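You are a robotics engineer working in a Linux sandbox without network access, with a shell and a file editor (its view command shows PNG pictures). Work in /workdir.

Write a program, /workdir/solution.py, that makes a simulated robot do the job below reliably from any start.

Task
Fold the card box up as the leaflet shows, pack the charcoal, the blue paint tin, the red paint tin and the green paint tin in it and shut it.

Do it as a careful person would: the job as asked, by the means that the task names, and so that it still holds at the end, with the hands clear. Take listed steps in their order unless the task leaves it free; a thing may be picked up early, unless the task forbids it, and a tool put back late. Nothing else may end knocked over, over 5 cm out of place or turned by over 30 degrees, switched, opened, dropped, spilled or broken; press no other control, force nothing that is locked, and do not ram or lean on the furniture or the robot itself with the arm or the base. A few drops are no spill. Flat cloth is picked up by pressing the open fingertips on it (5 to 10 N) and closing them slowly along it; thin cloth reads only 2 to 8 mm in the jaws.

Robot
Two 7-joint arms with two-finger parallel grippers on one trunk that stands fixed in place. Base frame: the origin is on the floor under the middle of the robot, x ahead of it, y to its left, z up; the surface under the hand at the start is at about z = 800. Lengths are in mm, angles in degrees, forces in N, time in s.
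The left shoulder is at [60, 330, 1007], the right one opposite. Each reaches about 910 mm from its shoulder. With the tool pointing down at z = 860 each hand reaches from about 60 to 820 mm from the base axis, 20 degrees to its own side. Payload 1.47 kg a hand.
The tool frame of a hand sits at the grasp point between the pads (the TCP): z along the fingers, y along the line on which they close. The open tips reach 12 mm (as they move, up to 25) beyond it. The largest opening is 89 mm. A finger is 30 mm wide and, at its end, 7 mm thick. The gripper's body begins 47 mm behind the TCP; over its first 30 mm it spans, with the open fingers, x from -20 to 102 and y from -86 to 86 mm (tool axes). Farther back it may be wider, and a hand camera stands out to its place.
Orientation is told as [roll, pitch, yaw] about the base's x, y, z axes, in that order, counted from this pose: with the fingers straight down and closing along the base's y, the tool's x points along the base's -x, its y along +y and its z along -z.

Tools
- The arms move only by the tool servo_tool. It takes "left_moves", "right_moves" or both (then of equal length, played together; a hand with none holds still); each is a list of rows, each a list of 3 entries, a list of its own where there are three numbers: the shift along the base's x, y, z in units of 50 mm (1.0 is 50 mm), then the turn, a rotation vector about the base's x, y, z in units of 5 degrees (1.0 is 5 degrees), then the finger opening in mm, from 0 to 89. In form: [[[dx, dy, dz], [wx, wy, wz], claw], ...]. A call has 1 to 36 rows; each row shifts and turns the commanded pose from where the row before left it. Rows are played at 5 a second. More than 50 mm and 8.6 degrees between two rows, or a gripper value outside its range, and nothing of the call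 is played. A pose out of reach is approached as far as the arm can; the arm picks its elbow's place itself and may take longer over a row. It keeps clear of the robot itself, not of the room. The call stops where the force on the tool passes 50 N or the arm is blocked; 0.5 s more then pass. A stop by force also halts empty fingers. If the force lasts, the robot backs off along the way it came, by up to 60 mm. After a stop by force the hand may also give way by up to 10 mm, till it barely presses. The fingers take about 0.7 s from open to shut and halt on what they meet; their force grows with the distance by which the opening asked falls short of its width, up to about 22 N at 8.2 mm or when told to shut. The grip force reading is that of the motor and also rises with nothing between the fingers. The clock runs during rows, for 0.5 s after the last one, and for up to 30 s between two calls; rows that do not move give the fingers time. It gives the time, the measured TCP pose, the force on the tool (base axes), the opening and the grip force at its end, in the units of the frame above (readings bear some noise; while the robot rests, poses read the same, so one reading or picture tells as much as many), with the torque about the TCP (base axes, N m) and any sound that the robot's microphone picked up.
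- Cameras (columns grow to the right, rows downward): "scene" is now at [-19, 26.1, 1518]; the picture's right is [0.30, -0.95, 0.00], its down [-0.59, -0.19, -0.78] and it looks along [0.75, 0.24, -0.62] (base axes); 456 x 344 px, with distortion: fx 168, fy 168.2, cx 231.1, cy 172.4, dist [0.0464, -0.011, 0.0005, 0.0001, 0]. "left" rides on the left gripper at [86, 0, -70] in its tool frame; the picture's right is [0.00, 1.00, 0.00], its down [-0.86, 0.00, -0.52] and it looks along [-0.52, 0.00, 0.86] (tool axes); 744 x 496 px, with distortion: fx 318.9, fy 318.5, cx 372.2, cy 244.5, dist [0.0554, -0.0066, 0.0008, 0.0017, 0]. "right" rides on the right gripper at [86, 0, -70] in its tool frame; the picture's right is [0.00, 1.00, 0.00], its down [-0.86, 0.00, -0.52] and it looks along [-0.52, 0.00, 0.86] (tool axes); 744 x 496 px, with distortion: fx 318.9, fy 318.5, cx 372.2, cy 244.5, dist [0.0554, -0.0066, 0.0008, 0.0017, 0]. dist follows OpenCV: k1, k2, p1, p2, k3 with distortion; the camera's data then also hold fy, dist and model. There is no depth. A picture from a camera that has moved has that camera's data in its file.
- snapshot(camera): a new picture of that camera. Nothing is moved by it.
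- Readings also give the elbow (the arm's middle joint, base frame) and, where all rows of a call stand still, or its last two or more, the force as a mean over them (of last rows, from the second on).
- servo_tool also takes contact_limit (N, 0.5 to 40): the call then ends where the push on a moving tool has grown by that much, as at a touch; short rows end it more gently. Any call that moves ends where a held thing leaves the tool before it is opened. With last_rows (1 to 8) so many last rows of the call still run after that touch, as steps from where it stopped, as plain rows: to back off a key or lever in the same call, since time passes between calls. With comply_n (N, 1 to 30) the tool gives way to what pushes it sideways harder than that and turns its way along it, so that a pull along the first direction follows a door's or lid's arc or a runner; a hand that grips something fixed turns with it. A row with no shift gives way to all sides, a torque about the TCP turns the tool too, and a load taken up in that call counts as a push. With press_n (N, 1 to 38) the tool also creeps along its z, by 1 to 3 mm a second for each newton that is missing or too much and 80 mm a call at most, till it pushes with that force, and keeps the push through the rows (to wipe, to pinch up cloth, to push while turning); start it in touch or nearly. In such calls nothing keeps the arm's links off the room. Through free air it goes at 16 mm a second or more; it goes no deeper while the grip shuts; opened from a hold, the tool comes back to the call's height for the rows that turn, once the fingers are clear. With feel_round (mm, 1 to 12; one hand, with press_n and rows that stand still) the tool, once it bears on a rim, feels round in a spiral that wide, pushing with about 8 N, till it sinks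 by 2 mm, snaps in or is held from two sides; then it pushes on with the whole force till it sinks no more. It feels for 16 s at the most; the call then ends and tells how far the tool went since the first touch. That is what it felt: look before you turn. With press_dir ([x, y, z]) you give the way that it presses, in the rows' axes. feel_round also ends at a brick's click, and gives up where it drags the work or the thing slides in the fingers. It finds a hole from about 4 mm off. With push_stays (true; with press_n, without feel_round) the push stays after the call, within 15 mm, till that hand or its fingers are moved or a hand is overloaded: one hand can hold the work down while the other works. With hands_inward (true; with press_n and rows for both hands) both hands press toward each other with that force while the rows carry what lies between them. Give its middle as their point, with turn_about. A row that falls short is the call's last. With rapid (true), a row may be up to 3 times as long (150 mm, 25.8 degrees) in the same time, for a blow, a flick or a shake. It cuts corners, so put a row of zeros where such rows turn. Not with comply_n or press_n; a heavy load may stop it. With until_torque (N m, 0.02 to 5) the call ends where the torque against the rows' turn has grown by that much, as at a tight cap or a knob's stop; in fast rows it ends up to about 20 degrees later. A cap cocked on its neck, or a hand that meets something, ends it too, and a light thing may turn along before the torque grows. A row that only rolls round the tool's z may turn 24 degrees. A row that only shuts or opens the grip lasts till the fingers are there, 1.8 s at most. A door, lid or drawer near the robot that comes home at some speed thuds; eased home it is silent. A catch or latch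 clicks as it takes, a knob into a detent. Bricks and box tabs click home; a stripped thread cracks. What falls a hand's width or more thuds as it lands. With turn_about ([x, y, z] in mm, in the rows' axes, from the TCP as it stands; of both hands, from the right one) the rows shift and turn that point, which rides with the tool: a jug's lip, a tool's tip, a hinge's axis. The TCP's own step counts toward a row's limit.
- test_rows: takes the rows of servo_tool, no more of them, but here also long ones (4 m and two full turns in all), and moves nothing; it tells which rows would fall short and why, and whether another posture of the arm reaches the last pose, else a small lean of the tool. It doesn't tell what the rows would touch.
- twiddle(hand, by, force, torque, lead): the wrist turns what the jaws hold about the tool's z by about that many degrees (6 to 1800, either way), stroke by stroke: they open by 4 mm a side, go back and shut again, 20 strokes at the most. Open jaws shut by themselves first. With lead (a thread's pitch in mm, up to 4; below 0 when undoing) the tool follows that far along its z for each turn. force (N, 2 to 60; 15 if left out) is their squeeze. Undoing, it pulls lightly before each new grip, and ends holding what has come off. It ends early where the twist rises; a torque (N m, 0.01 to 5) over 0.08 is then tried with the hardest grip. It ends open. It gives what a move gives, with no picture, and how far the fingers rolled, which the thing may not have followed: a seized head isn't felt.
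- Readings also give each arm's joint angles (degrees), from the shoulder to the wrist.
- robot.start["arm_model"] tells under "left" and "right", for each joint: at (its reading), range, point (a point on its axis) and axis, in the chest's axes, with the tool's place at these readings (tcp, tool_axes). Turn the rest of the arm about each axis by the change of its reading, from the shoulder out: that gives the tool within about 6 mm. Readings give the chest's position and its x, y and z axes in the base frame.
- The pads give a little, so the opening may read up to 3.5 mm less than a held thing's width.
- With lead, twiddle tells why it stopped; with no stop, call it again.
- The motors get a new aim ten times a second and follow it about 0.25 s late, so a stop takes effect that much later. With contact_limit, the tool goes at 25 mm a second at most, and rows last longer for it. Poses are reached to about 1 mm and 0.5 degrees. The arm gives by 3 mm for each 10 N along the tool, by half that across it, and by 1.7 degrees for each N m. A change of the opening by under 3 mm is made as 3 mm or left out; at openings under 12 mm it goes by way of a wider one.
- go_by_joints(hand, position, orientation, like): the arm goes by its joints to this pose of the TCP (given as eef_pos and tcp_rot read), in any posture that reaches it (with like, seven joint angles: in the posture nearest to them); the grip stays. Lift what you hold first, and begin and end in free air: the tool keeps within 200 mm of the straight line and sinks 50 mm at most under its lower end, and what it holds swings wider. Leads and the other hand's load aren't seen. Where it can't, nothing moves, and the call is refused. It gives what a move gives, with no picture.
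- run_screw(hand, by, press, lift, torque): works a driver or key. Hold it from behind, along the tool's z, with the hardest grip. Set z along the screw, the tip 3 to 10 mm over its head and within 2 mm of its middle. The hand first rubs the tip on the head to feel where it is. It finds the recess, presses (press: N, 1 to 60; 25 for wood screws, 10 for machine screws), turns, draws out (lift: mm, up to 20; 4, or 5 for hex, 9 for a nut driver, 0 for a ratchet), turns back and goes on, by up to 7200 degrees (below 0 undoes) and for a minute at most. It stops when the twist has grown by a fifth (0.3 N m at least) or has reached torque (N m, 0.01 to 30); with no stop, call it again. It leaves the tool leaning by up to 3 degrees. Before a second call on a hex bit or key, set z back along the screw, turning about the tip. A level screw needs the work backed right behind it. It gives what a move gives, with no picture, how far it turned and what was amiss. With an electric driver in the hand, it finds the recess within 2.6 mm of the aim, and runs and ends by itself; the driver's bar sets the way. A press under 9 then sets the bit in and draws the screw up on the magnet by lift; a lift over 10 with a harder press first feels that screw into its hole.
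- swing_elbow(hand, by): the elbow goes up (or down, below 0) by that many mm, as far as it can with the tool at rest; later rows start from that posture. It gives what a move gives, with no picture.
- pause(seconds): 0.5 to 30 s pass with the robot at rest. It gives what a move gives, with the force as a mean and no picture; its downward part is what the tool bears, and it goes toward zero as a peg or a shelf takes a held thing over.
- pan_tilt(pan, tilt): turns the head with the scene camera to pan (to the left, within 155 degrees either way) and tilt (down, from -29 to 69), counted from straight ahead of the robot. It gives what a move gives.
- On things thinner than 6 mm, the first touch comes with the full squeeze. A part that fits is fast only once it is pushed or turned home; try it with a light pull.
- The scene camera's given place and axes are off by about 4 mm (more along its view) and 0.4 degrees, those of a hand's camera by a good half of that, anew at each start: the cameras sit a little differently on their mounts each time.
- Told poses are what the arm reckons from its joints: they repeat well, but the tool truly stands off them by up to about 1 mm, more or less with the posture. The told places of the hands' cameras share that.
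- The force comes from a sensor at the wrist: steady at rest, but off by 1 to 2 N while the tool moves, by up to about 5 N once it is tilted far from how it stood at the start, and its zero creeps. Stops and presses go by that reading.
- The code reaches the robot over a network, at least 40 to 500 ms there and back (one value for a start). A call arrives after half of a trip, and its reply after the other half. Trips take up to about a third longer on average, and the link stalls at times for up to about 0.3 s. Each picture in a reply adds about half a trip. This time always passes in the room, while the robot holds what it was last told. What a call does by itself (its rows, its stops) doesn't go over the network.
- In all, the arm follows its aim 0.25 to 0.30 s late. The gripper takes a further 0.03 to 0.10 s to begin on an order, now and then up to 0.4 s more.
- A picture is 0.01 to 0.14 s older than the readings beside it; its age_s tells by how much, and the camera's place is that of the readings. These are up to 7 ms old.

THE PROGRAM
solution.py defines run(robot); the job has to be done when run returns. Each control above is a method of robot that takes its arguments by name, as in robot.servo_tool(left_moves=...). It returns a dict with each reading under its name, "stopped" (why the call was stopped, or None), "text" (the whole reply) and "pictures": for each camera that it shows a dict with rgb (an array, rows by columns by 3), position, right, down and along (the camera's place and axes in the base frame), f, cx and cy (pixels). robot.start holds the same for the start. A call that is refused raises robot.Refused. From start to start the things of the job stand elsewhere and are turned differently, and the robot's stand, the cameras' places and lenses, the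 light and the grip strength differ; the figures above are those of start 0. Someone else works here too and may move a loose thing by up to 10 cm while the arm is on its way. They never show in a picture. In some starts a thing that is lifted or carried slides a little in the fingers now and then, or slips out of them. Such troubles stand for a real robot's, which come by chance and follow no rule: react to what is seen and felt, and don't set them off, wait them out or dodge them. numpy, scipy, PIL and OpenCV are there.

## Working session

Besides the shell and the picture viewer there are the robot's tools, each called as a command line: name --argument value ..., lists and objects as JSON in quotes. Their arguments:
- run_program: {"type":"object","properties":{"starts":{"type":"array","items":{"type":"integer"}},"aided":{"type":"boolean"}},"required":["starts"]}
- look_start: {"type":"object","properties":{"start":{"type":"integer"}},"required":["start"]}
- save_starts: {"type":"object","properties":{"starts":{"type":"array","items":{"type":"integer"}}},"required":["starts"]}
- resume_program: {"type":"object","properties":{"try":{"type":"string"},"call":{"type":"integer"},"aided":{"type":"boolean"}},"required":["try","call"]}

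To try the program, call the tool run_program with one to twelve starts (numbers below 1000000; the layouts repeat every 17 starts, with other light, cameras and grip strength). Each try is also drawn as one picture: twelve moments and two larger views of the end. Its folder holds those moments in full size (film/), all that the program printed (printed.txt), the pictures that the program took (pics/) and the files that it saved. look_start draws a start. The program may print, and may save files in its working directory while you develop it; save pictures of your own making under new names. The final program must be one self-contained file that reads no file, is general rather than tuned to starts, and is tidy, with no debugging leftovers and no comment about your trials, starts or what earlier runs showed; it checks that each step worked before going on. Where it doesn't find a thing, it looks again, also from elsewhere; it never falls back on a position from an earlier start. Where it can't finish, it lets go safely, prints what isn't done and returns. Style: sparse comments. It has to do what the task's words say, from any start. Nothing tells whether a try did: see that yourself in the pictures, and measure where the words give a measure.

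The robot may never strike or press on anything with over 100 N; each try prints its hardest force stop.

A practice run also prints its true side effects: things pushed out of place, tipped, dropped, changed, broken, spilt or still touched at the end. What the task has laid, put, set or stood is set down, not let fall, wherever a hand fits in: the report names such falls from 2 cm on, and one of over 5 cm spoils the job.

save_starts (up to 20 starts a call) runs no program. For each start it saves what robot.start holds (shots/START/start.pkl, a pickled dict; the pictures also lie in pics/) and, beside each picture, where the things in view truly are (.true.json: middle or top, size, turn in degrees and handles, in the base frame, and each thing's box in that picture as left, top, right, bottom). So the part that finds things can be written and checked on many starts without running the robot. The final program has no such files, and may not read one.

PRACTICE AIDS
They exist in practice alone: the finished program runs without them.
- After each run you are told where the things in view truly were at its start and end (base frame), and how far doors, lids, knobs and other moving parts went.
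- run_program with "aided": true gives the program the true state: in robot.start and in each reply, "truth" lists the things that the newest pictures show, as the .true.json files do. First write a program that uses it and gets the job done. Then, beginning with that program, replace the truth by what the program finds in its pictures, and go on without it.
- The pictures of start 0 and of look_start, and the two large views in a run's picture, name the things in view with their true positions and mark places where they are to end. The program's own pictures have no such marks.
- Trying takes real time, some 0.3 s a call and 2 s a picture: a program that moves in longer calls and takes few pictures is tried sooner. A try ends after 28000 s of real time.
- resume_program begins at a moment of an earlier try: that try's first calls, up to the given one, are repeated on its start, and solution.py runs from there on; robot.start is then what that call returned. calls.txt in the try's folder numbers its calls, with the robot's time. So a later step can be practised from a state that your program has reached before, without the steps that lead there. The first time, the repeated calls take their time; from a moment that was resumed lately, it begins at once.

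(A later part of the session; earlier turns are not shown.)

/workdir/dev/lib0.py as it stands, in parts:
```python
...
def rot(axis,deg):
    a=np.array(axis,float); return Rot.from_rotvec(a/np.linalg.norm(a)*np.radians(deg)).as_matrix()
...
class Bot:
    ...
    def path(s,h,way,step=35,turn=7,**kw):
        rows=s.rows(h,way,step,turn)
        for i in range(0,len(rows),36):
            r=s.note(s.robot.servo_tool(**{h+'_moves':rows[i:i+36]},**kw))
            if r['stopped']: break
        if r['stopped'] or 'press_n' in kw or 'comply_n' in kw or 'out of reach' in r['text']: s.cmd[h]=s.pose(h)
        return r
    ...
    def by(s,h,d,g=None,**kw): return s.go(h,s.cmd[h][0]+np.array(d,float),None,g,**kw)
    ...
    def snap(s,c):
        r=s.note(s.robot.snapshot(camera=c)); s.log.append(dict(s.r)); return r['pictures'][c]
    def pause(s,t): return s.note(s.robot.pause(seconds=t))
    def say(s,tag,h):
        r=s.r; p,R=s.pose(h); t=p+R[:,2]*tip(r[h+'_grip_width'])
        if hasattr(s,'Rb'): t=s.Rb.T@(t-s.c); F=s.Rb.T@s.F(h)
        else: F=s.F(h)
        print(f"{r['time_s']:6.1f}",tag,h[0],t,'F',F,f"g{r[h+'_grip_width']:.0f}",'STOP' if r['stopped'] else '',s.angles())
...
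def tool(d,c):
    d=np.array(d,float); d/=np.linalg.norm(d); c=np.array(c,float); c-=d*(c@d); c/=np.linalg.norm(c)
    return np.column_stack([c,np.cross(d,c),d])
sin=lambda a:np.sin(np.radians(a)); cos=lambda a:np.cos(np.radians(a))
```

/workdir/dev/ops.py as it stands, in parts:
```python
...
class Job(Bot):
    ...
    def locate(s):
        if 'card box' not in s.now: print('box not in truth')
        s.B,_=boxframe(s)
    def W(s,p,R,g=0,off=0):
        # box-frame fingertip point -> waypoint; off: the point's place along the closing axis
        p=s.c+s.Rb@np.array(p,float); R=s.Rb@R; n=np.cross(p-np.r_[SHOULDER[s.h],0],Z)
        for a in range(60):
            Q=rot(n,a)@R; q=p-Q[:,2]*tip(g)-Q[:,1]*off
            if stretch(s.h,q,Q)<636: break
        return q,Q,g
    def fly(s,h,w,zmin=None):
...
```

```bash
cd /workdir; ls; ls dev runs | head -100
```

```text
dev
pics
runs
shots
solution.py
start0
dev:
a.png
armc.py
b.png
e1.py
e2.py
e3.py
e4.py
e5.py
e6.py
geo.py
kin.py
lib0.py
m_left0.png
m_left1.png
m_scene0.png
m_scene1.png
mk.sh
ops.py
p.sh

runs:
002_start0
003_start0
004_start0
005_start5
006_start5
007_start5
008_start5
009_start5
010_start5
011_start5
012_start5
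013_start5
014_start5
015_start5
016_start5
017_start5
018_start5
019_start5
020_start5
021_start5
022_start5
023_start5
024_start5
025_start5
026_start5
027_start5
028_start5
029_start5
030_start5
031_start5
032_start5
033_start5
034_start5
035_start5
036_start5
037_start5
038_start5
039_start5
040_start5
```

```bash
cd /workdir; cat dev/lib0.py; echo ------; cat dev/ops.py; echo ------; cat dev/e6.py; cat dev/mk.sh dev/p.sh
```

```text
import numpy as np, cv2, pickle, json
from scipy.spatial.transform import Rotation as Rot
np.set_printoptions(precision=1,suppress=True,linewidth=200)
R0=np.diag([-1.,1,-1])
def Rof(rpy): return Rot.from_euler('xyz',rpy,degrees=True).as_matrix()@R0
def rot(axis,deg):
    a=np.array(axis,float); return Rot.from_rotvec(a/np.linalg.norm(a)*np.radians(deg)).as_matrix()
X,Y,Z=np.eye(3)
HANDS=('left','right')
class Bot:
    def __init__(s,robot):
        s.robot=robot; s.r=robot.start
        s.g={h:min(89,max(0,s.r[h+'_grip_width'])) for h in HANDS}
        s.log=[]; s.th={}; s.note(s.r); s.cmd={h:s.pose(h) for h in HANDS}
    def note(s,r):
        s.r={**s.r,**r}
        for t in r.get('truth',[]): s.th[t['name']]=t
        s.now={t['name']:t for t in r.get('truth',[])}
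        if r.get('stopped') and 'touch' not in str(r['stopped']) and 'contact' not in str(r['stopped']): print('   STOPPED:',str(r['stopped'])[:200])
        for l in r['text'].split('\n'):
            if 'reach' in l or 'sound' in l or 'click' in l or 'heard' in l: print('   !!',l[:200])
        return r
    def pose(s,h): return np.array(s.r[h+'_eef_pos'],float),Rof(s.r[h+'_tcp_rot'])
    def F(s,h): return np.array(s.r[h+'_ft_force'])
    def rows(s,h,way,step=35,turn=7):
        p0,Ra=s.cmd[h]; rows=[]
        for p,R,g in way:
            R=Ra if R is None else R; p=p0 if p is None else np.array(p,float)
            g=s.g[h] if g is None else g; g0=s.g[h]; s.g[h]=g
            w=Rot.from_matrix(R@Ra.T).as_rotvec(degrees=True); d=p-p0
            n=int(max(1,np.ceil(np.linalg.norm(d)/step),np.ceil(np.linalg.norm(w)/turn)))
            rows+=[[list(d/n/50),list(w/n/5),float(g0+(g-g0)*(i+1)/n)] for i in range(n)]
            p0,Ra=p,R
        s.cmd[h]=(p0,Ra)
        return rows
    def path(s,h,way,step=35,turn=7,**kw):
        rows=s.rows(h,way,step,turn)
        for i in range(0,len(rows),36):
            r=s.note(s.robot.servo_tool(**{h+'_moves':rows[i:i+36]},**kw))
            if r['stopped']: break
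        if r['stopped'] or 'press_n' in kw or 'comply_n' in kw or 'out of reach' in r['text']: s.cmd[h]=s.pose(h)
        return r
    def go(s,h,p,R=None,g=None,**kw): return s.path(h,[(p,R,g)],**kw)
    def by(s,h,d,g=None,**kw): return s.go(h,s.cmd[h][0]+np.array(d,float),None,g,**kw)
    def press(s,h,n,rows=6,**kw): return s.path(h,[(None,None,None)]*rows,press_n=n,press_dir=[0,0,-1],**kw)
    def snap(s,c):
        r=s.note(s.robot.snapshot(camera=c)); s.log.append(dict(s.r)); return r['pictures'][c]
    def pause(s,t): return s.note(s.robot.pause(seconds=t))
    def say(s,tag,h):
        r=s.r; p,R=s.pose(h); t=p+R[:,2]*tip(r[h+'_grip_width'])
        if hasattr(s,'Rb'): t=s.Rb.T@(t-s.c); F=s.Rb.T@s.F(h)
        else: F=s.F(h)
        print(f"{r['time_s']:6.1f}",tag,h[0],t,'F',F,f"g{r[h+'_grip_width']:.0f}",'STOP' if r['stopped'] else '',s.angles())
    def angles(s):
        ab=lambda n:''.join(w[0] for w in n.split()[2:])+('*' if n.endswith('wing') else '')
        b=s.now.get('card box')
        return ' '.join(f"{ab(n)}={t['now']:.0f}" for n,t in sorted(s.now.items()) if 'now' in t and abs(t['now'])>0.4)+(" box %.0f %.0f %.0f %.0f t%.0f"%(*b['centre'],b['yaw'],b['tilt']) if b else '')
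    def save(s): pickle.dump(s.log,open('log.pkl','wb'))
def tip(g): return 11+np.sqrt(55**2-(35.465-(88.9-g)/2)**2)-42.04
def boxframe(b):
    t=b.th['card box']; c=np.array([*t['centre'][:2],800.]); Rb=rot(Z,t['yaw']); b.c=c; b.Rb=Rb
    return (lambda x,y,z:c+Rb@np.array([x,y,z],float)),Rb
at=lambda p,R,g=0:p-R[:,2]*tip(g)
def pad(p,R,g,side):
    # TCP for the tip edge of one pad at p; side=+1: the finger at tool +y
    return p-R[:,2]*tip(g)-R[:,1]*side*g/2
def tool(d,c):
    d=np.array(d,float); d/=np.linalg.norm(d); c=np.array(c,float); c-=d*(c@d); c/=np.linalg.norm(c)
    return np.column_stack([c,np.cross(d,c),d])
sin=lambda a:np.sin(np.radians(a)); cos=lambda a:np.cos(np.radians(a))
------
SHOULDER={'left':np.array([60.,330]),'right':np.array([60.,-330])}
wrap=lambda a:(a+180)%360-180
bearing=lambda v:np.degrees(np.arctan2(v[1],v[0]))
def split(R):
    n=np.cross(-Z,R[:,2]); a=np.arctan2(np.linalg.norm(n),-R[2,2]); sw=n/max(np.linalg.norm(n),1e-9)*a
    return sw,bearing(Rot.from_rotvec(-sw).apply(R[:,0]))
def join(sw,az): return Rot.from_rotvec(sw).as_matrix()@tool(-Z,[cos(az),sin(az),0])
def stretch(h,p,R):
    w=p-R[:,2]*269-np.r_[SHOULDER[h],1007]; a=w@R[:,2]
    return np.hypot(a,np.sqrt(w@w-a*a)-76)
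class Job(Bot):
    def __init__(s,robot):
        super().__init__(robot)
        s.locate()
    def locate(s):
        if 'card box' not in s.now: print('box not in truth')
        s.B,_=boxframe(s)
    def W(s,p,R,g=0,off=0):
        # box-frame fingertip point -> waypoint; off: the point's place along the closing axis
        p=s.c+s.Rb@np.array(p,float); R=s.Rb@R; n=np.cross(p-np.r_[SHOULDER[s.h],0],Z)
        for a in range(60):
            Q=rot(n,a)@R; q=p-Q[:,2]*tip(g)-Q[:,1]*off
            if stretch(s.h,q,Q)<636: break
        return q,Q,g
    def fly(s,h,w,zmin=None):
        p,R,g=w; p0,Ra=s.cmd[h]; way=[]
        if zmin is not None and p0[2]<zmin: p0=np.r_[p0[:2],zmin]; way=[(p0,None,None)]
        (s0,a0),(s1,a1)=split(Ra),split(R); b0,b1=bearing(p0[:2]-SHOULDER[h]),bearing(p[:2]-SHOULDER[h])
        j7=s.r[h+'_joint angles'][6]*(1 if h=='left' else -1)
        turn=wrap(a1-b1)-(j7+wrap(a0-b0-j7))+wrap(b1-b0)
        n=int(max(1,np.ceil(np.linalg.norm(p-p0)/45),np.ceil(np.hypot(turn,np.degrees(np.linalg.norm(s1-s0)))/7.5)))
        r=s.path(h,way+[(p0+(p-p0)*k,join(s0+(s1-s0)*k,a0+turn*k),g) for k in np.arange(1,n+1)/n],step=46,turn=8.5)
        if r['stopped'] or 'out of reach' in r['text']: s.say('FLY',h); raise RuntimeError(r['text'][:400])
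        pm,Rm=s.pose(h)
        if np.linalg.norm(pm-p)>2.5 or Rot.from_matrix(Rm@R.T).magnitude()>0.012:
            print('   resync',h,pm-p,Rot.from_matrix(Rm@R.T).as_rotvec(degrees=True)); s.cmd[h]=(pm,Rm); s.path(h,[w])
        return r
    def hold(s,h,x,y,cam=1,n=32,lean=35):
        s.h=h; e=1 if h=='right' else -1
        R=tool([0,e*sin(lean),-cos(lean)],[cam,0,0])
        s.fly(h,s.W([x,y-e*20,130],R),950)
        s.path(h,[s.W([x,y,40],R),s.W([x,y,9],R)],step=25)
        s.press(h,n,8,push_stays=True,comply_n=2); s.say('hold',h); s.locate()
    def catch(s,h,edge,u,R,force):
        # fingertips on the table, pressed against the free edge; u: direction to the crease
        edge=np.array(edge,float); u=np.array(u,float); o=edge-u*14; U=s.Rb@u
        W=lambda z:s.W(o+[0,0,z],R)
        s.fly(h,W(110),930)
        s.path(h,[W(30),W(5)],step=25); f0=s.F(h)
        s.by(h,[0,0,-10],contact_limit=2,step=1.5); s.say('table',h)
        s.path(h,[(s.cmd[h][0]-Z*1.2,None,None),(s.cmd[h][0]-Z*1.2+U*9,None,None)],step=3)
        for i in range(6):
            f=s.F(h)-f0; s.say('edge',h)
            miss=force+f@U+0.3*max(f[2],0)
            if miss<1.5: break
            s.by(h,U*min(5,max(1,miss/1.5))+Z*min(0,f[2]-1)*0.1,step=2)
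        p=s.Rb.T@(s.pose(h)[0]-s.c)
        return p@u+7-edge@u,(s.cmd[h][0]-s.pose(h)[0])@U
    def crack(s,h,edge,u,L,R,force,top=62):
        s.h=h; d,pre=s.catch(h,edge,u,R,force); print('shift',d,'pre',pre)
        hinge=np.array(edge,float)+u*(L+d)+Z*1.5
        P=lambda t,r:s.W(hinge-u*(r*cos(t)+1.5*sin(t)+7)+Z*(r*sin(t)-1.5*cos(t)),R)
        s.path(h,[P(t,L-np.interp(t,[0,15,top],[pre,max(pre,7),5])) for t in np.arange(4,top+1,4)]); s.say('cracked',h)
        s.pause(3); s.say('cracked',h)
        s.path(h,[(s.cmd[h][0]-s.Rb@u*45,None,None)],step=12); s.say('off',h); s.locate()
    def side(s,sx,over=136):
        h='left'; R=tool(-Z,Y); u=-sx*X
        s.crack(h,[sx*142.5,15,0],u,51,R,14)
        P=lambda x,z:s.W([sx*(x+7),15,z],R)
        arc=lambda t,r=38:P(91.5+r*cos(t)+1.5*sin(t),1.5+r*sin(t)-1.5*cos(t))
        s.path(h,[P(158,30),P(154,5),P(144,5)],step=15)
        s.path(h,[P(137,11),P(125,22),P(110,32)]+[arc(t,np.interp(t,[90,130],[39,42])) for t in np.arange(90,133,6)],step=6); s.say('over',h)
        for t in range(138,175,5):
            s.path(h,[arc(t,42)]); s.say(f'over{t}',h)
            if s.F(h)[2]>24: break
        s.pause(7); s.say('held',h)
        s.path(h,[arc(t,42) for t in (150,135,120,100)]+[P(125,42),P(125,110)],step=20); s.say('side',h); s.locate()
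    def front(s):
        s.h=h='right'; R=tool(-Z,X)
        s.crack(h,[0,-187,0],Y,52,R,11,68)
        G=lambda y,z,g:s.W([0,y,z],R,g,g/2)      # outer pad
        s.path(h,[G(-200,70,75),G(-196,40,75),G(-192,7,72)],step=15)
        s.path(h,[G(-184,7,66),G(-172,17,58),G(-160,24,48),G(-148,24,30),G(-139,22,10),G(-138,22,0)],step=5); s.path(h,[(None,None,0)]*3); s.say('grip',h)
        s.path(h,[G(-81.5-51*cos(a)-5.5*cos(a),22+51*sin(a),0) for a in np.arange(5,81,5)]); s.say('raised',h)
        s.pause(3); s.say('raised',h)
        p=s.cmd[h][0]
        s.path(h,[G(-115,72,40),G(-135,72,70),G(-140,125,70),G(-165,125,0)],step=15); s.say('free',h); s.locate()
    def roll(s):
        s.h=h='right'; R=tool(-Z,X)
        def Q(a,t,r):
            u=lambda b:np.array([-cos(b),sin(b)]); b=a+t
            y,z=np.array([-81.5,1.5])+51*u(a)+6.3*u(a+np.interp(t,[0,110,180],[0,15,90]))+r*u(b)-1.5*np.array([sin(b),cos(b)])
            y-=np.interp(b,[170,190],[7,0]); back=min(y,np.interp(b,[215,235],[-94,-83])) if a>=90 else y
            return s.W([0,y,z],R,y-back,-(y-back)/2)
        s.path(h,[s.W([0,-175,60],R)],step=25)
        for a0 in (30,60):
            s.path(h,[Q(a,30,32) for a in np.arange(a0+5,a0+31,5)],step=10); s.say('wall',h)
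        for a0,a1 in zip([30,90,110,120,130,140,150,160,170],[90,110,120,130,140,150,160,170,180]):
            r=s.path(h,[Q(90,t,np.interp(t,[30,60],[32,36])) for t in np.arange(a0+5,a1+1,5)]); s.say(f'roll{a1}',h)
            if r['stopped'] or np.linalg.norm(s.F(h))>25: break
        s.path(h,[(None,None,0)]*4); s.say('pinch',h)
        s.pause(2)
        s.path(h,[(None,None,50)]*2); s.say('open',h)
        s.by(h,Z*110); s.say('up',h)
    def ear(s,h,sx,sy,over=146,r=38):
        s.h=h; R=tool(-Z,[0,sy,0]); e=-sx*np.sign(R[0,1])
        def P(t,z=14,out=0):
            xi=np.interp(t,[90,130],[95,91.5])-r*sin(t)+np.interp(t,[70,100],[8,0])+out; xo=np.interp(t,[0,90,130],[150,113,93])+out
            y=78+r*cos(t)+15+np.interp(t,[0,90,150],[-8,1.5,1.5])
            return s.W([sx*xi,sy*y,z],R,xo-xi,e*(xo-xi)/2)
        O=lambda z:s.W([sx*146,sy*103,z],R,0,0)
        s.fly(h,O(110),930)
        s.path(h,[O(40),O(14)],step=25)
        s.path(h,[P(0,14,12)]+[P(t) for t in np.r_[0:over:10,over]],step=9); s.say('ear',h)
        s.pause(8); s.say('held',h)
        s.path(h,[P(t) for t in np.arange(140,59,-10)]+[P(60,110)],step=20); s.say('ear',h); s.locate()
    def panel(s,h,hinge,u,L,top,cam,force=14):
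        s.h=h; R=tool(-Z,cam); u=np.array(u,float); H=np.array([*hinge,0.])
        s.crack(h,H+u*L,-u,L,R,force)
        P=lambda x,z:s.W(H+u*(x+7)+Z*z,R); k=L/51; r=L-9
        arc=lambda t,r=r:P(r*cos(t)+1.5*sin(t),1.5+r*sin(t)-1.5*cos(t))
        s.path(h,[P(L+15,30),P(L+11,5),P(L+1,5)],step=15)
        s.path(h,[P(45.5*k,11*k),P(33.5*k,22*k),P(18.5*k,32*k)]+[arc(t,np.interp(t,[90,130],[r-3,r])) for t in np.r_[90:top:6,top]],step=6); s.say('over',h)
        s.pause(7); s.say('held',h)
        s.path(h,[arc(t) for t in np.arange(top-10,89,-15)]+[P(L-5,L-9),P(L-5,110)],step=20); s.say('side',h); s.locate()
------
def run(robot):
    s=Job(robot); h='left'
    s.h=h; s.fly(h,s.W([0,350,200],tool(-Z,Y)))
    s.hold('right',0,200,lean=45)
    s.panel(h,(87,245),X,41,155,Y)
    s.panel(h,(-87,245),-X,41,155,Y)
    s.panel(h,(0,286),Y,41,140,Y*0+X)
cd /workdir; cat dev/lib0.py dev/ops.py dev/$1.py > solution.py
cd /workdir; d=$(ls -d runs/* | tail -1); echo $d; sed -E 's/ (lbe|rbe|lfe|rfe|ls|rs|fw|iw|wt)=[-0-9]+//g' $d/printed.txt | cut -c1-${1:-130}
```

```bash
cd /workdir; ls runs/040_start5 runs/040_start5/film; tail -8 runs/040_start5/calls.txt; cat runs/040_start5/printed.txt | tail -30; ls start0 start0/pics; cat dev/geo.py
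```

```text
runs/040_start5:
calls.txt
film
film.png
printed.txt
solution.py

runs/040_start5/film:
00_303s.png
01_321s.png
02_321s.png
03_338s.png
04_356s.png
05_356s.png
06_380s.png
07_380s.png
08_400s.png
09_423s.png
10_423s.png
11_426s.png
160 400.7 s servo_tool
161 404.4 s servo_tool
162 408.1 s pause
163 409.5 s servo_tool
164 411.0 s servo_tool
165 415.7 s servo_tool
166 423.3 s pause
167 426.0 s servo_tool
shift -0.11919380299070781 pre 6.428949326238519
 333.1 cracked l [117.3 245.4  35.4] F [6.9 0.6 2.8] g0  iw=98 lbe=87 ls=90 rbe=86 rs=90 box 488 198 802 -2 t0
 336.7 cracked l [117.1 245.4  35.5] F [6.3 0.4 3. ] g0  iw=98 lbe=87 ls=90 rbe=86 rs=90 box 488 198 802 -2 t0
 338.2 off l [157.4 245.1  32. ] F [-0.4  0.5  0. ] g0  iw=98 lbe=87 ls=90 rbe=86 rs=90 box 488 198 802 -2 t0
 344.7 over l [ 66.5 245.2  18.6] F [ 2.1 -0.8  2.7] g0  iw=98 lbe=87 ls=90 rbe=86 rs=90 box 488 198 802 -2 t0
 352.4 held l [ 66.1 245.3  18.2] F [ 1.9 -0.8  2.3] g0  iw=98 lbe=87 ls=90 rbe=86 rs=90 box 488 198 802 -2 t0
 356.0 side l [130.1 244.9 109. ] F [-0.6 -0.   0. ] g0  iw=98 lbe=87 ls=90 rbe=86 rs=90 box 488 198 802 -2 t0
   STOPPED: stopped in row 4 (left hand): the force on the tool changed by as much as was asked; the commanded pose now lies on the row's line, as far along as the tool got
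 361.4 table l [-141.3  245.1    0.9] F [-0.9  0.8  2.5] g0 STOP iw=98 lbe=87 ls=90 rbe=86 rs=90 wt=81 box 488 198 802 -2 t0
 362.9 edge l [-135.6  244.9    0.7] F [-9.6  1.3  8.1] g0  iw=98 lbe=87 ls=90 rbe=86 rs=90 wt=81 box 488 198 802 -2 t0
 364.2 edge l [-134.2  244.9    0.8] F [-17.8   1.3  12.2] g0  iw=98 lbe=87 ls=90 rbe=86 rs=90 wt=81 box 488 198 802 -2 t0
shift 1.272273062307363 pre 6.41072508428442
 367.8 cracked l [-117.   245.4   32.7] F [-12.5   2.9   6.8] g0  iw=98 lbe=87 llw*=49 ls=90 rbe=86 rs=90 wt=81 box 489 198 802 -2 t0
 371.5 cracked l [-116.5  245.3   33.1] F [-11.9   2.9   7.4] g0  iw=98 lbe=87 llw*=50 ls=90 rbe=86 rs=90 wt=81 box 489 198 802 -2 t0
 373.0 off l [-157.4  244.6   31.6] F [-0.6  0.2 -0.4] g0  iw=98 lbe=87 llw*=25 ls=90 rbe=86 rs=90 wt=81 box 489 198 802 -2 t0
 379.5 over l [-66.8 244.7  16.5] F [-4.2  0.2  2.6] g0  iw=98 lbe=87 llw*=149 ls=90 rbe=86 rs=90 wt=81 box 489 198 802 -3 t0
 387.2 held l [-66.6 244.7  16.3] F [-4.   0.2  2.3] g0  iw=98 lbe=87 llw*=149 ls=90 rbe=86 rs=90 wt=81 box 489 198 802 -3 t0
 390.0 side l [-130.3  244.7  110.4] F [-0.5  0.1  0.3] g0  iw=98 lbe=87 llw*=88 ls=90 rbe=86 rs=90 wt=81 box 489 198 802 -3 t0
   STOPPED: stopped in row 5 (left hand): the force on the tool changed by as much as was asked; the commanded pose now lies on the row's line, as far along as the tool got
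 396.7 table l [ -0.2 341.9   0.4] F [0.2 0.8 1.5] g0 STOP iw=98 lbe=87 llw*=88 ls=90 rbe=86 rs=90 wt=81 box 489 198 802 -3 t0
 398.4 edge l [ -0.  334.2   0.2] F [0.3 3.8 2.9] g0  iw=98 lbe=87 llw*=88 ls=90 rbe=86 rs=90 wt=81 box 489 198 802 -3 t0
 399.6 edge l [ -0.1 333.7   0.2] F [1.8 9.8 0.6] g0  iw=98 lbe=87 llw*=88 ls=90 rbe=86 rs=90 wt=81 box 489 198 802 -3 t0
 400.7 edge l [ -0.3 332.6   0.9] F [ 2.1 14.7  0. ] g0  iw=98 lbe=87 llw*=88 ls=90 lf=1 rbe=86 rs=90 wt=81 box 489 198 802 -3 t0
shift 1.7597755166781326 pre 7.659041930112426
 404.4 cracked l [ -0.1 315.7  34.6] F [-0.7  8.3  5.2] g0  iw=98 lbe=87 llw*=88 ls=90 lf=54 rbe=86 rs=90 wt=81 box 489 198 802 -3 t0
 408.1 cracked l [ -0.1 315.4  34.7] F [-0.5  8.3  6.1] g0  iw=98 lbe=87 llw*=88 ls=90 lf=54 rbe=86 rs=90 wt=81 box 489 198 802 -3 t0
 409.5 off l [ -0.1 354.6  31.5] F [-0.5  0.1  0. ] g0  iw=98 lbe=87 llw*=88 ls=90 lf=28 rbe=86 rs=90 wt=81 box 489 198 802 -3 t0
 415.7 over l [ -0.1 269.6  23.3] F [-1.7  2.9  1.2] g0  iw=98 lbe=87 llw*=88 ls=90 lf=136 rbe=86 rs=90 wt=81 box 489 198 802 -3 t0
 423.3 held l [  0.4 269.3  23.4] F [1.  2.1 1.2] g0  iw=98 lbe=87 llw*=88 ls=90 lf=136 rbe=86 rs=90 wt=81 box 489 198 802 -3 t0
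 426.0 side l [  0.5 328.2 110. ] F [-0.5  0.4 -0.1] g0  iw=98 lbe=87 llw*=88 ls=90 lf=80 rbe=86 rs=90 wt=81 box 489 198 802 -3 t0
start0:
pics

start0/pics:
000_left.json
000_left.png
000_right.json
000_right.png
000_scene.json
000_scene.png
import numpy as np, cv2
def project(cam,P):
    d=np.asarray(P,float)-cam['position']
    z=d@np.asarray(cam['along']); x=(d@np.asarray(cam['right']))/z; y=(d@np.asarray(cam['down']))/z
    k1,k2,p1,p2,k3=cam['dist']; r2=x*x+y*y
    s=1+k1*r2+k2*r2*r2+k3*r2**3
    u=x*s+2*p1*x*y+p2*(r2+2*x*x); v=y*s+p1*(r2+2*y*y)+2*p2*x*y
    uv=np.stack([u*cam['f']+cam['cx'],v*cam['fy']+cam['cy']],-1)
    uv[(z<=1)|(r2>3.5)]=-1e4
    return uv
def ortho(cam,c,yaw,xr,yr,z,s):
    xs=np.arange(xr[0],xr[1],1/s); ys=np.arange(yr[1],yr[0],-1/s)
    X,Y=np.meshgrid(xs,ys); a=np.radians(yaw)
    P=np.stack([c[0]+X*np.cos(a)-Y*np.sin(a),c[1]+X*np.sin(a)+Y*np.cos(a),np.full_like(X,z)],-1)
    uv=project(cam,P).astype(np.float32)
    return cv2.remap(cam['rgb'],uv[...,0],uv[...,1],cv2.INTER_CUBIC)
```

View /workdir/start0/pics/000_scene.png

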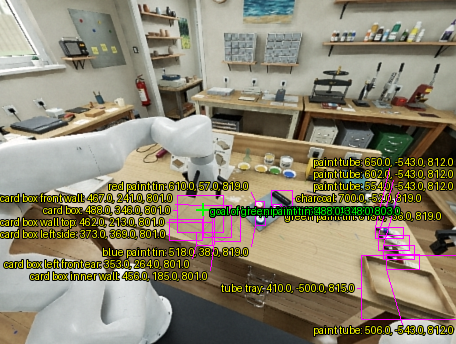

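View /workdir/runs/040_start5/film.png

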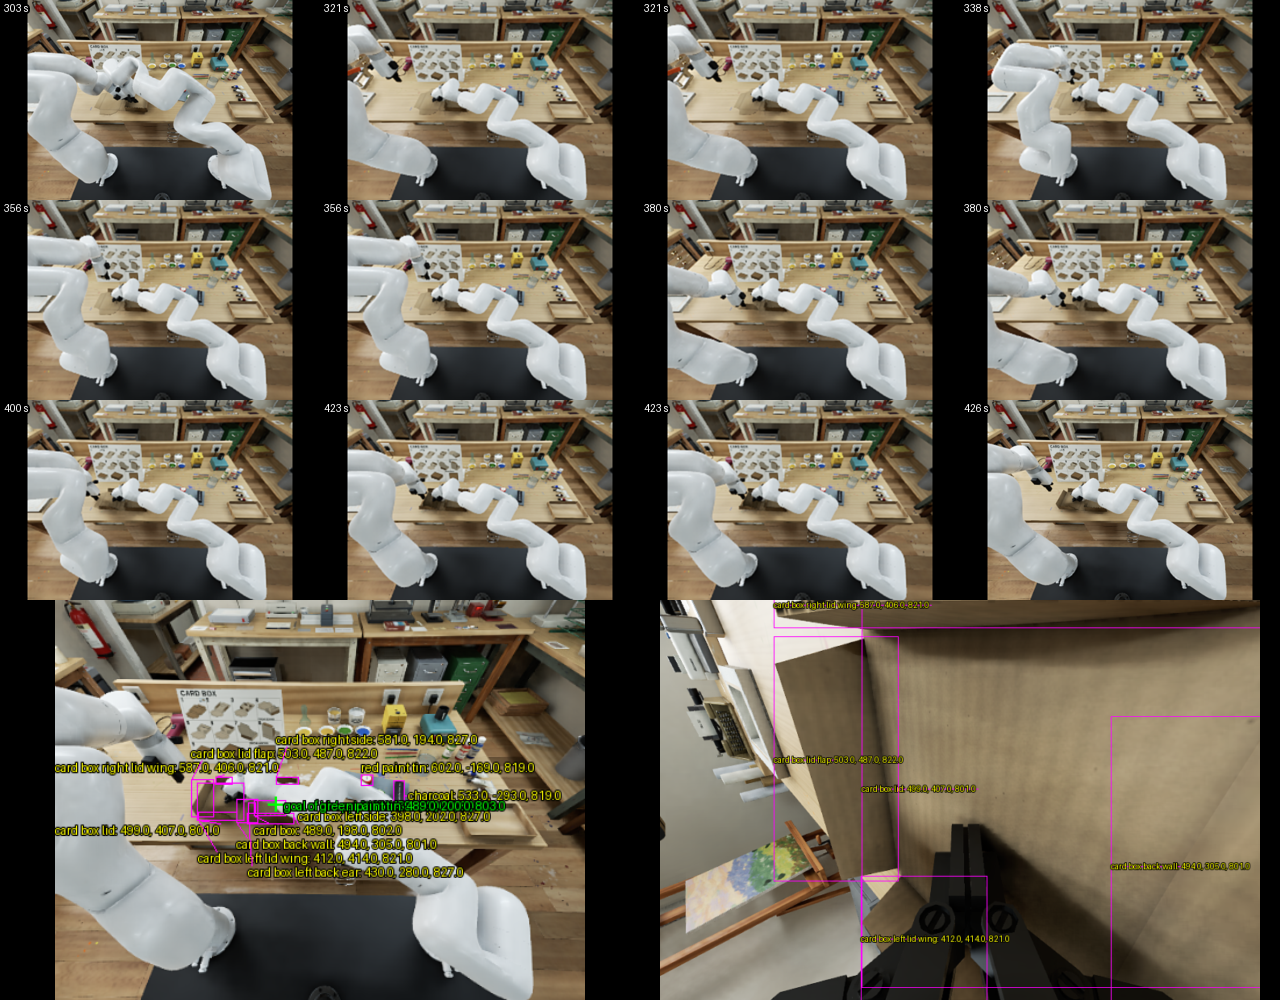

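```bash
cd /workdir; ls shots shots/5 shots/5/pics pics; python3 -c "
import json
d=json.load(open('shots/5/pics/000_scene.true.json'))
for t in (d if isinstance(d,list) else d.get('things',d)): print(t)
" | cut -c1-400
```

```text
pics:

shots:
0
1
10
11
12
13
14
15
16
2
3
4
5
6
7
8
9

shots/5:
pics
start.pkl

shots/5/pics:
000_left.json
000_left.png
000_left.true.json
000_right.json
000_right.png
000_right.true.json
000_scene.json
000_scene.png
000_scene.true.json
{'name': 'card box', 'centre': [488.0, 195.0, 801.0], 'size': [183.0, 163.0, 3.0], 'yaw': -1.0, 'tilt': 0, 'foot_top_z': [800.0, 803.0], 'box': [169, 159, 211, 192]}
{'name': 'charcoal', 'centre': [533.0, -293.0, 819.0], 'size': [110.0, 36.0, 20.0], 'yaw': -12.0, 'tilt': 0, 'foot_top_z': [809.0, 829.0], 'box': [291, 155, 301, 177]}
{'name': 'card box inside', 'top': [488.0, 197.0, 803.0], 'size': [156.0, 126.0], 'yaw': -1.0}
{'name': 'blue paint tin', 'centre': [551.0, -91.0, 819.0], 'size': [48.0, 48.0, 21.0], 'yaw': -25.0, 'tilt': 0, 'foot_top_z': [809.0, 830.0], 'box': [247, 158, 258, 168]}
{'name': 'red paint tin', 'centre': [602.0, -169.0, 819.0], 'size': [48.0, 48.0, 21.0], 'yaw': -10.0, 'tilt': 0, 'foot_top_z': [809.0, 830.0], 'box': [263, 150, 273, 159]}
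{'name': 'green paint tin', 'centre': [519.0, -211.0, 819.0], 'size': [48.0, 48.0, 21.0], 'yaw': 5.0, 'tilt': 0, 'foot_top_z': [809.0, 830.0], 'box': [273, 163, 284, 173]}
{'name': 'card box left side', 'centre': [371.0, 198.0, 801.0], 'moves': 'turns', 'axis': [0.02, 1.0, 0.0], 'pivot': [397.0, 197.0, 801.0], 'now': 0.0, 'shut_open': [90.0, 0.0], 'box': [167, 190, 206, 203]}
{'name': 'card box left front ear', 'centre': [368.0, 90.0, 801.0], 'handles': [[378.0, 67.0, 801.0]], 'moves': 'turns', 'axis': [-1.0, 0.02, 0.0], 'pivot': [368.0, 120.0, 801.0], 'now': -0.0, 'shut_open': [90.0, 0.0], 'box': [205, 193, 219, 202]}
{'name': 'goods board', 'centre': [559.0, -197.0, 804.0], 'size': [150.0, 280.0, 9.0], 'yaw': -15.0, 'tilt': 0, 'foot_top_z': [800.0, 809.0], 'box': [242, 146, 305, 183]}
{'name': 'card box front wall', 'centre': [485.0, 88.0, 801.0], 'moves': 'turns', 'axis': [-1.0, 0.02, 0.0], 'pivot': [486.0, 113.0, 801.0], 'now': -0.0, 'shut_open': [90.0, 0.0], 'box': [207, 160, 222, 193]}
{'name': 'card box wall top', 'centre': [485.0, 59.0, 801.0], 'moves': 'turns', 'axis': [-1.0, 0.02, 0.0], 'pivot': [485.0, 62.0, 801.0], 'now': -0.0, 'shut_open': [90.0, 0.0], 'box': [219, 161, 223, 192]}
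{'name': 'card box left back ear', 'centre': [374.0, 305.0, 801.0], 'handles': [[384.0, 326.0, 801.0]], 'moves': 'turns', 'axis': [1.0, -0.02, 0.0], 'pivot': [372.0, 276.0, 801.0], 'now': 0.0, 'shut_open': [90.0, 0.0], 'box': [154, 191, 170, 201]}
{'name': 'card box inner wall', 'centre': [484.0, 31.0, 801.0], 'handles': [[484.0, 13.0, 801.0]], 'moves': 'turns', 'axis': [-1.0, 0.02, 0.0], 'pivot': [485.0, 56.0, 801.0], 'now': -0.0, 'shut_open': [90.0, 0.0], 'box': [220, 161, 233, 192]}
{'name': 'card box back wall', 'centre': [491.0, 302.0, 801.0], 'moves': 'turns', 'axis': [1.0, -0.02, 0.0], 'pivot': [490.0, 277.0, 801.0], 'now': -0.0, 'shut_open': [90.0, 0.0], 'box': [157, 159, 178, 191]}
{'name': 'card box right side', 'centre': [605.0, 192.0, 801.0], 'moves': 'turns', 'axis': [-0.02, -1.0, 0.0], 'pivot': [579.0, 193.0, 801.0], 'now': 0.0, 'shut_open': [90.0, 0.0], 'box': [179, 152, 212, 160]}
{'name': 'card box right front ear', 'centre': [602.0, 85.0, 801.0], 'handles': [[598.0, 62.0, 801.0]], 'moves': 'turns', 'axis': [-1.0, 0.02, 0.0], 'pivot': [604.0, 114.0, 801.0], 'now': -0.0, 'shut_open': [90.0, 0.0], 'box': [211, 153, 223, 160]}
```

```bash
cd /workdir; ls runs/*/pics 2>/dev/null | head -60; python3 -c "
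import json
d=json.load(open('shots/5/pics/000_scene.true.json'))
print(type(d))
"; for s in 5 3; do python3 -c "
import json
for c in ('scene','left','right'):
  d=json.load(open('shots/$s/pics/000_%s.true.json'%c))
  print(c,[t['name'] for t in d])
"; done
```

```text
runs/002_start0/pics:
000_left.json
000_left.png
000_right.json
000_right.png
000_scene.json
000_scene.png
010_scene.json
010_scene.png

runs/003_start0/pics:
000_left.json
000_left.png
000_right.json
000_right.png
000_scene.json
000_scene.png
002_left.json
002_left.png
004_left.json
004_left.png
007_left.json
007_left.png
009_left.json
009_left.png
012_left.json
012_left.png
014_left.json
014_left.png
016_left.json
016_left.png
019_left.json
019_left.png
021_left.json
021_left.png
023_left.json
023_left.png
026_left.json
026_left.png
028_left.json
028_left.png

runs/004_start0/pics:
000_left.json
000_left.png
000_right.json
000_right.png
000_scene.json
000_scene.png
002_left.json
002_left.png
004_left.json
004_left.png
007_left.json
007_left.png
009_left.json
009_left.png
011_left.json
011_left.png
013_left.json
<class 'dict'>Traceback (most recent call last):
  File "<string>", line 5, in <module>
    print(c,[t['name'] for t in d])
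             ~^^^^^^^^
TypeError: string indices must be integers, not 'str'
Traceback (most recent call last):
  File "<string>", line 5, in <module>
    print(c,[t['name'] for t in d])
             ~^^^^^^^^
TypeError: string indices must be integers, not 'str'
```

View /workdir/dev/a.png

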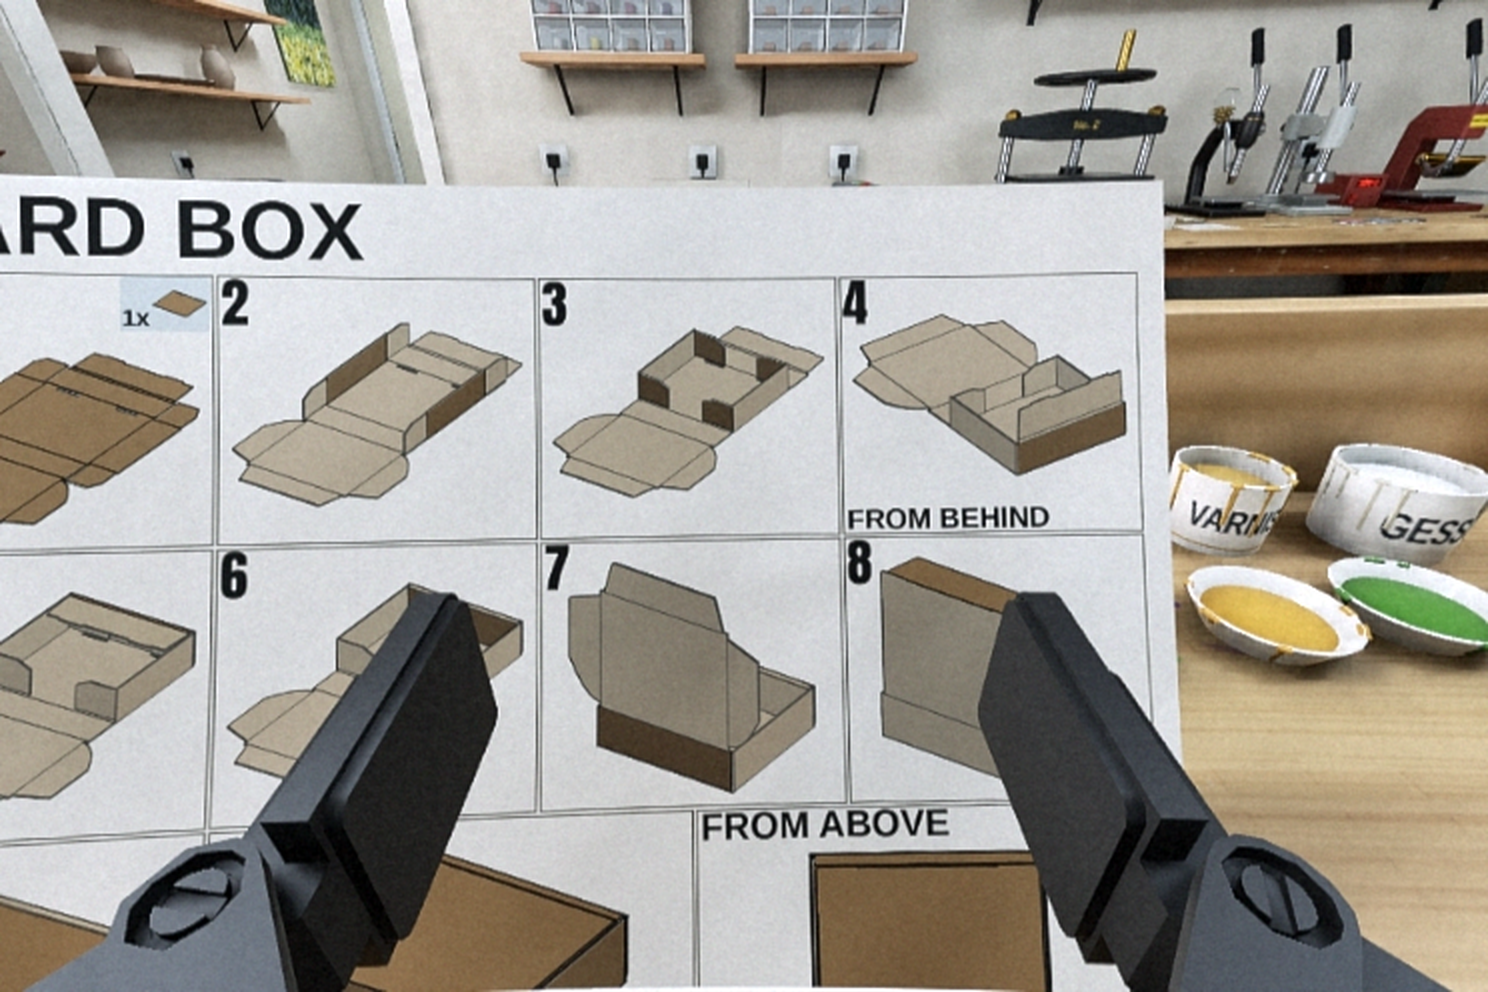

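```bash
cd /workdir; cat > dev/e6.py <<'EOF'
def run(robot):
    s=Job(robot); h='right'; s.h=h
    s.by(h,Z*110)
    R=tool([0,sin(35),-cos(35)],[0,1,0])
    s.fly(h,s.W([-91.5,-50,130],R,40),950)
    s.path(h,[s.W([-91.5,-15,30],R,30),s.W([-91.5,-15,30],R,0)],step=20); s.path(h,[(None,None,0)]*3); s.say('pinch',h); s.locate()
    h=s.h='left'
    def P(ph,g,up=0):
        Q=rot(X,ph); return s.W(np.array([0,81.5,1.5])+Q@np.array([87,165+up*sin(30),14+up*cos(30)]),Q@tool([0,-sin(30),-cos(30)],-Y),g)
    s.fly(h,P(0,30,110),950)
    s.path(h,[P(0,30),P(0,0)],step=20); s.path(h,[(None,None,0)]*3); s.say('pinch',h)
    for a in (0,20,40,60):
        s.path(h,[P(t,0) for t in np.arange(a+4,a+21,4)]); s.say(f'up{a+20}',h)
    s.pause(5); s.say('held',h)
    s.path(h,[P(80,30),P(80,30),P(80,30,60)],step=10); s.say('off',h); s.pause(2); s.say('off',h)
    s.by(h,Z*60+s.Rb@X*60);s.snap('scene')
EOF
sh dev/mk.sh e6
```

```text
(no output)
```

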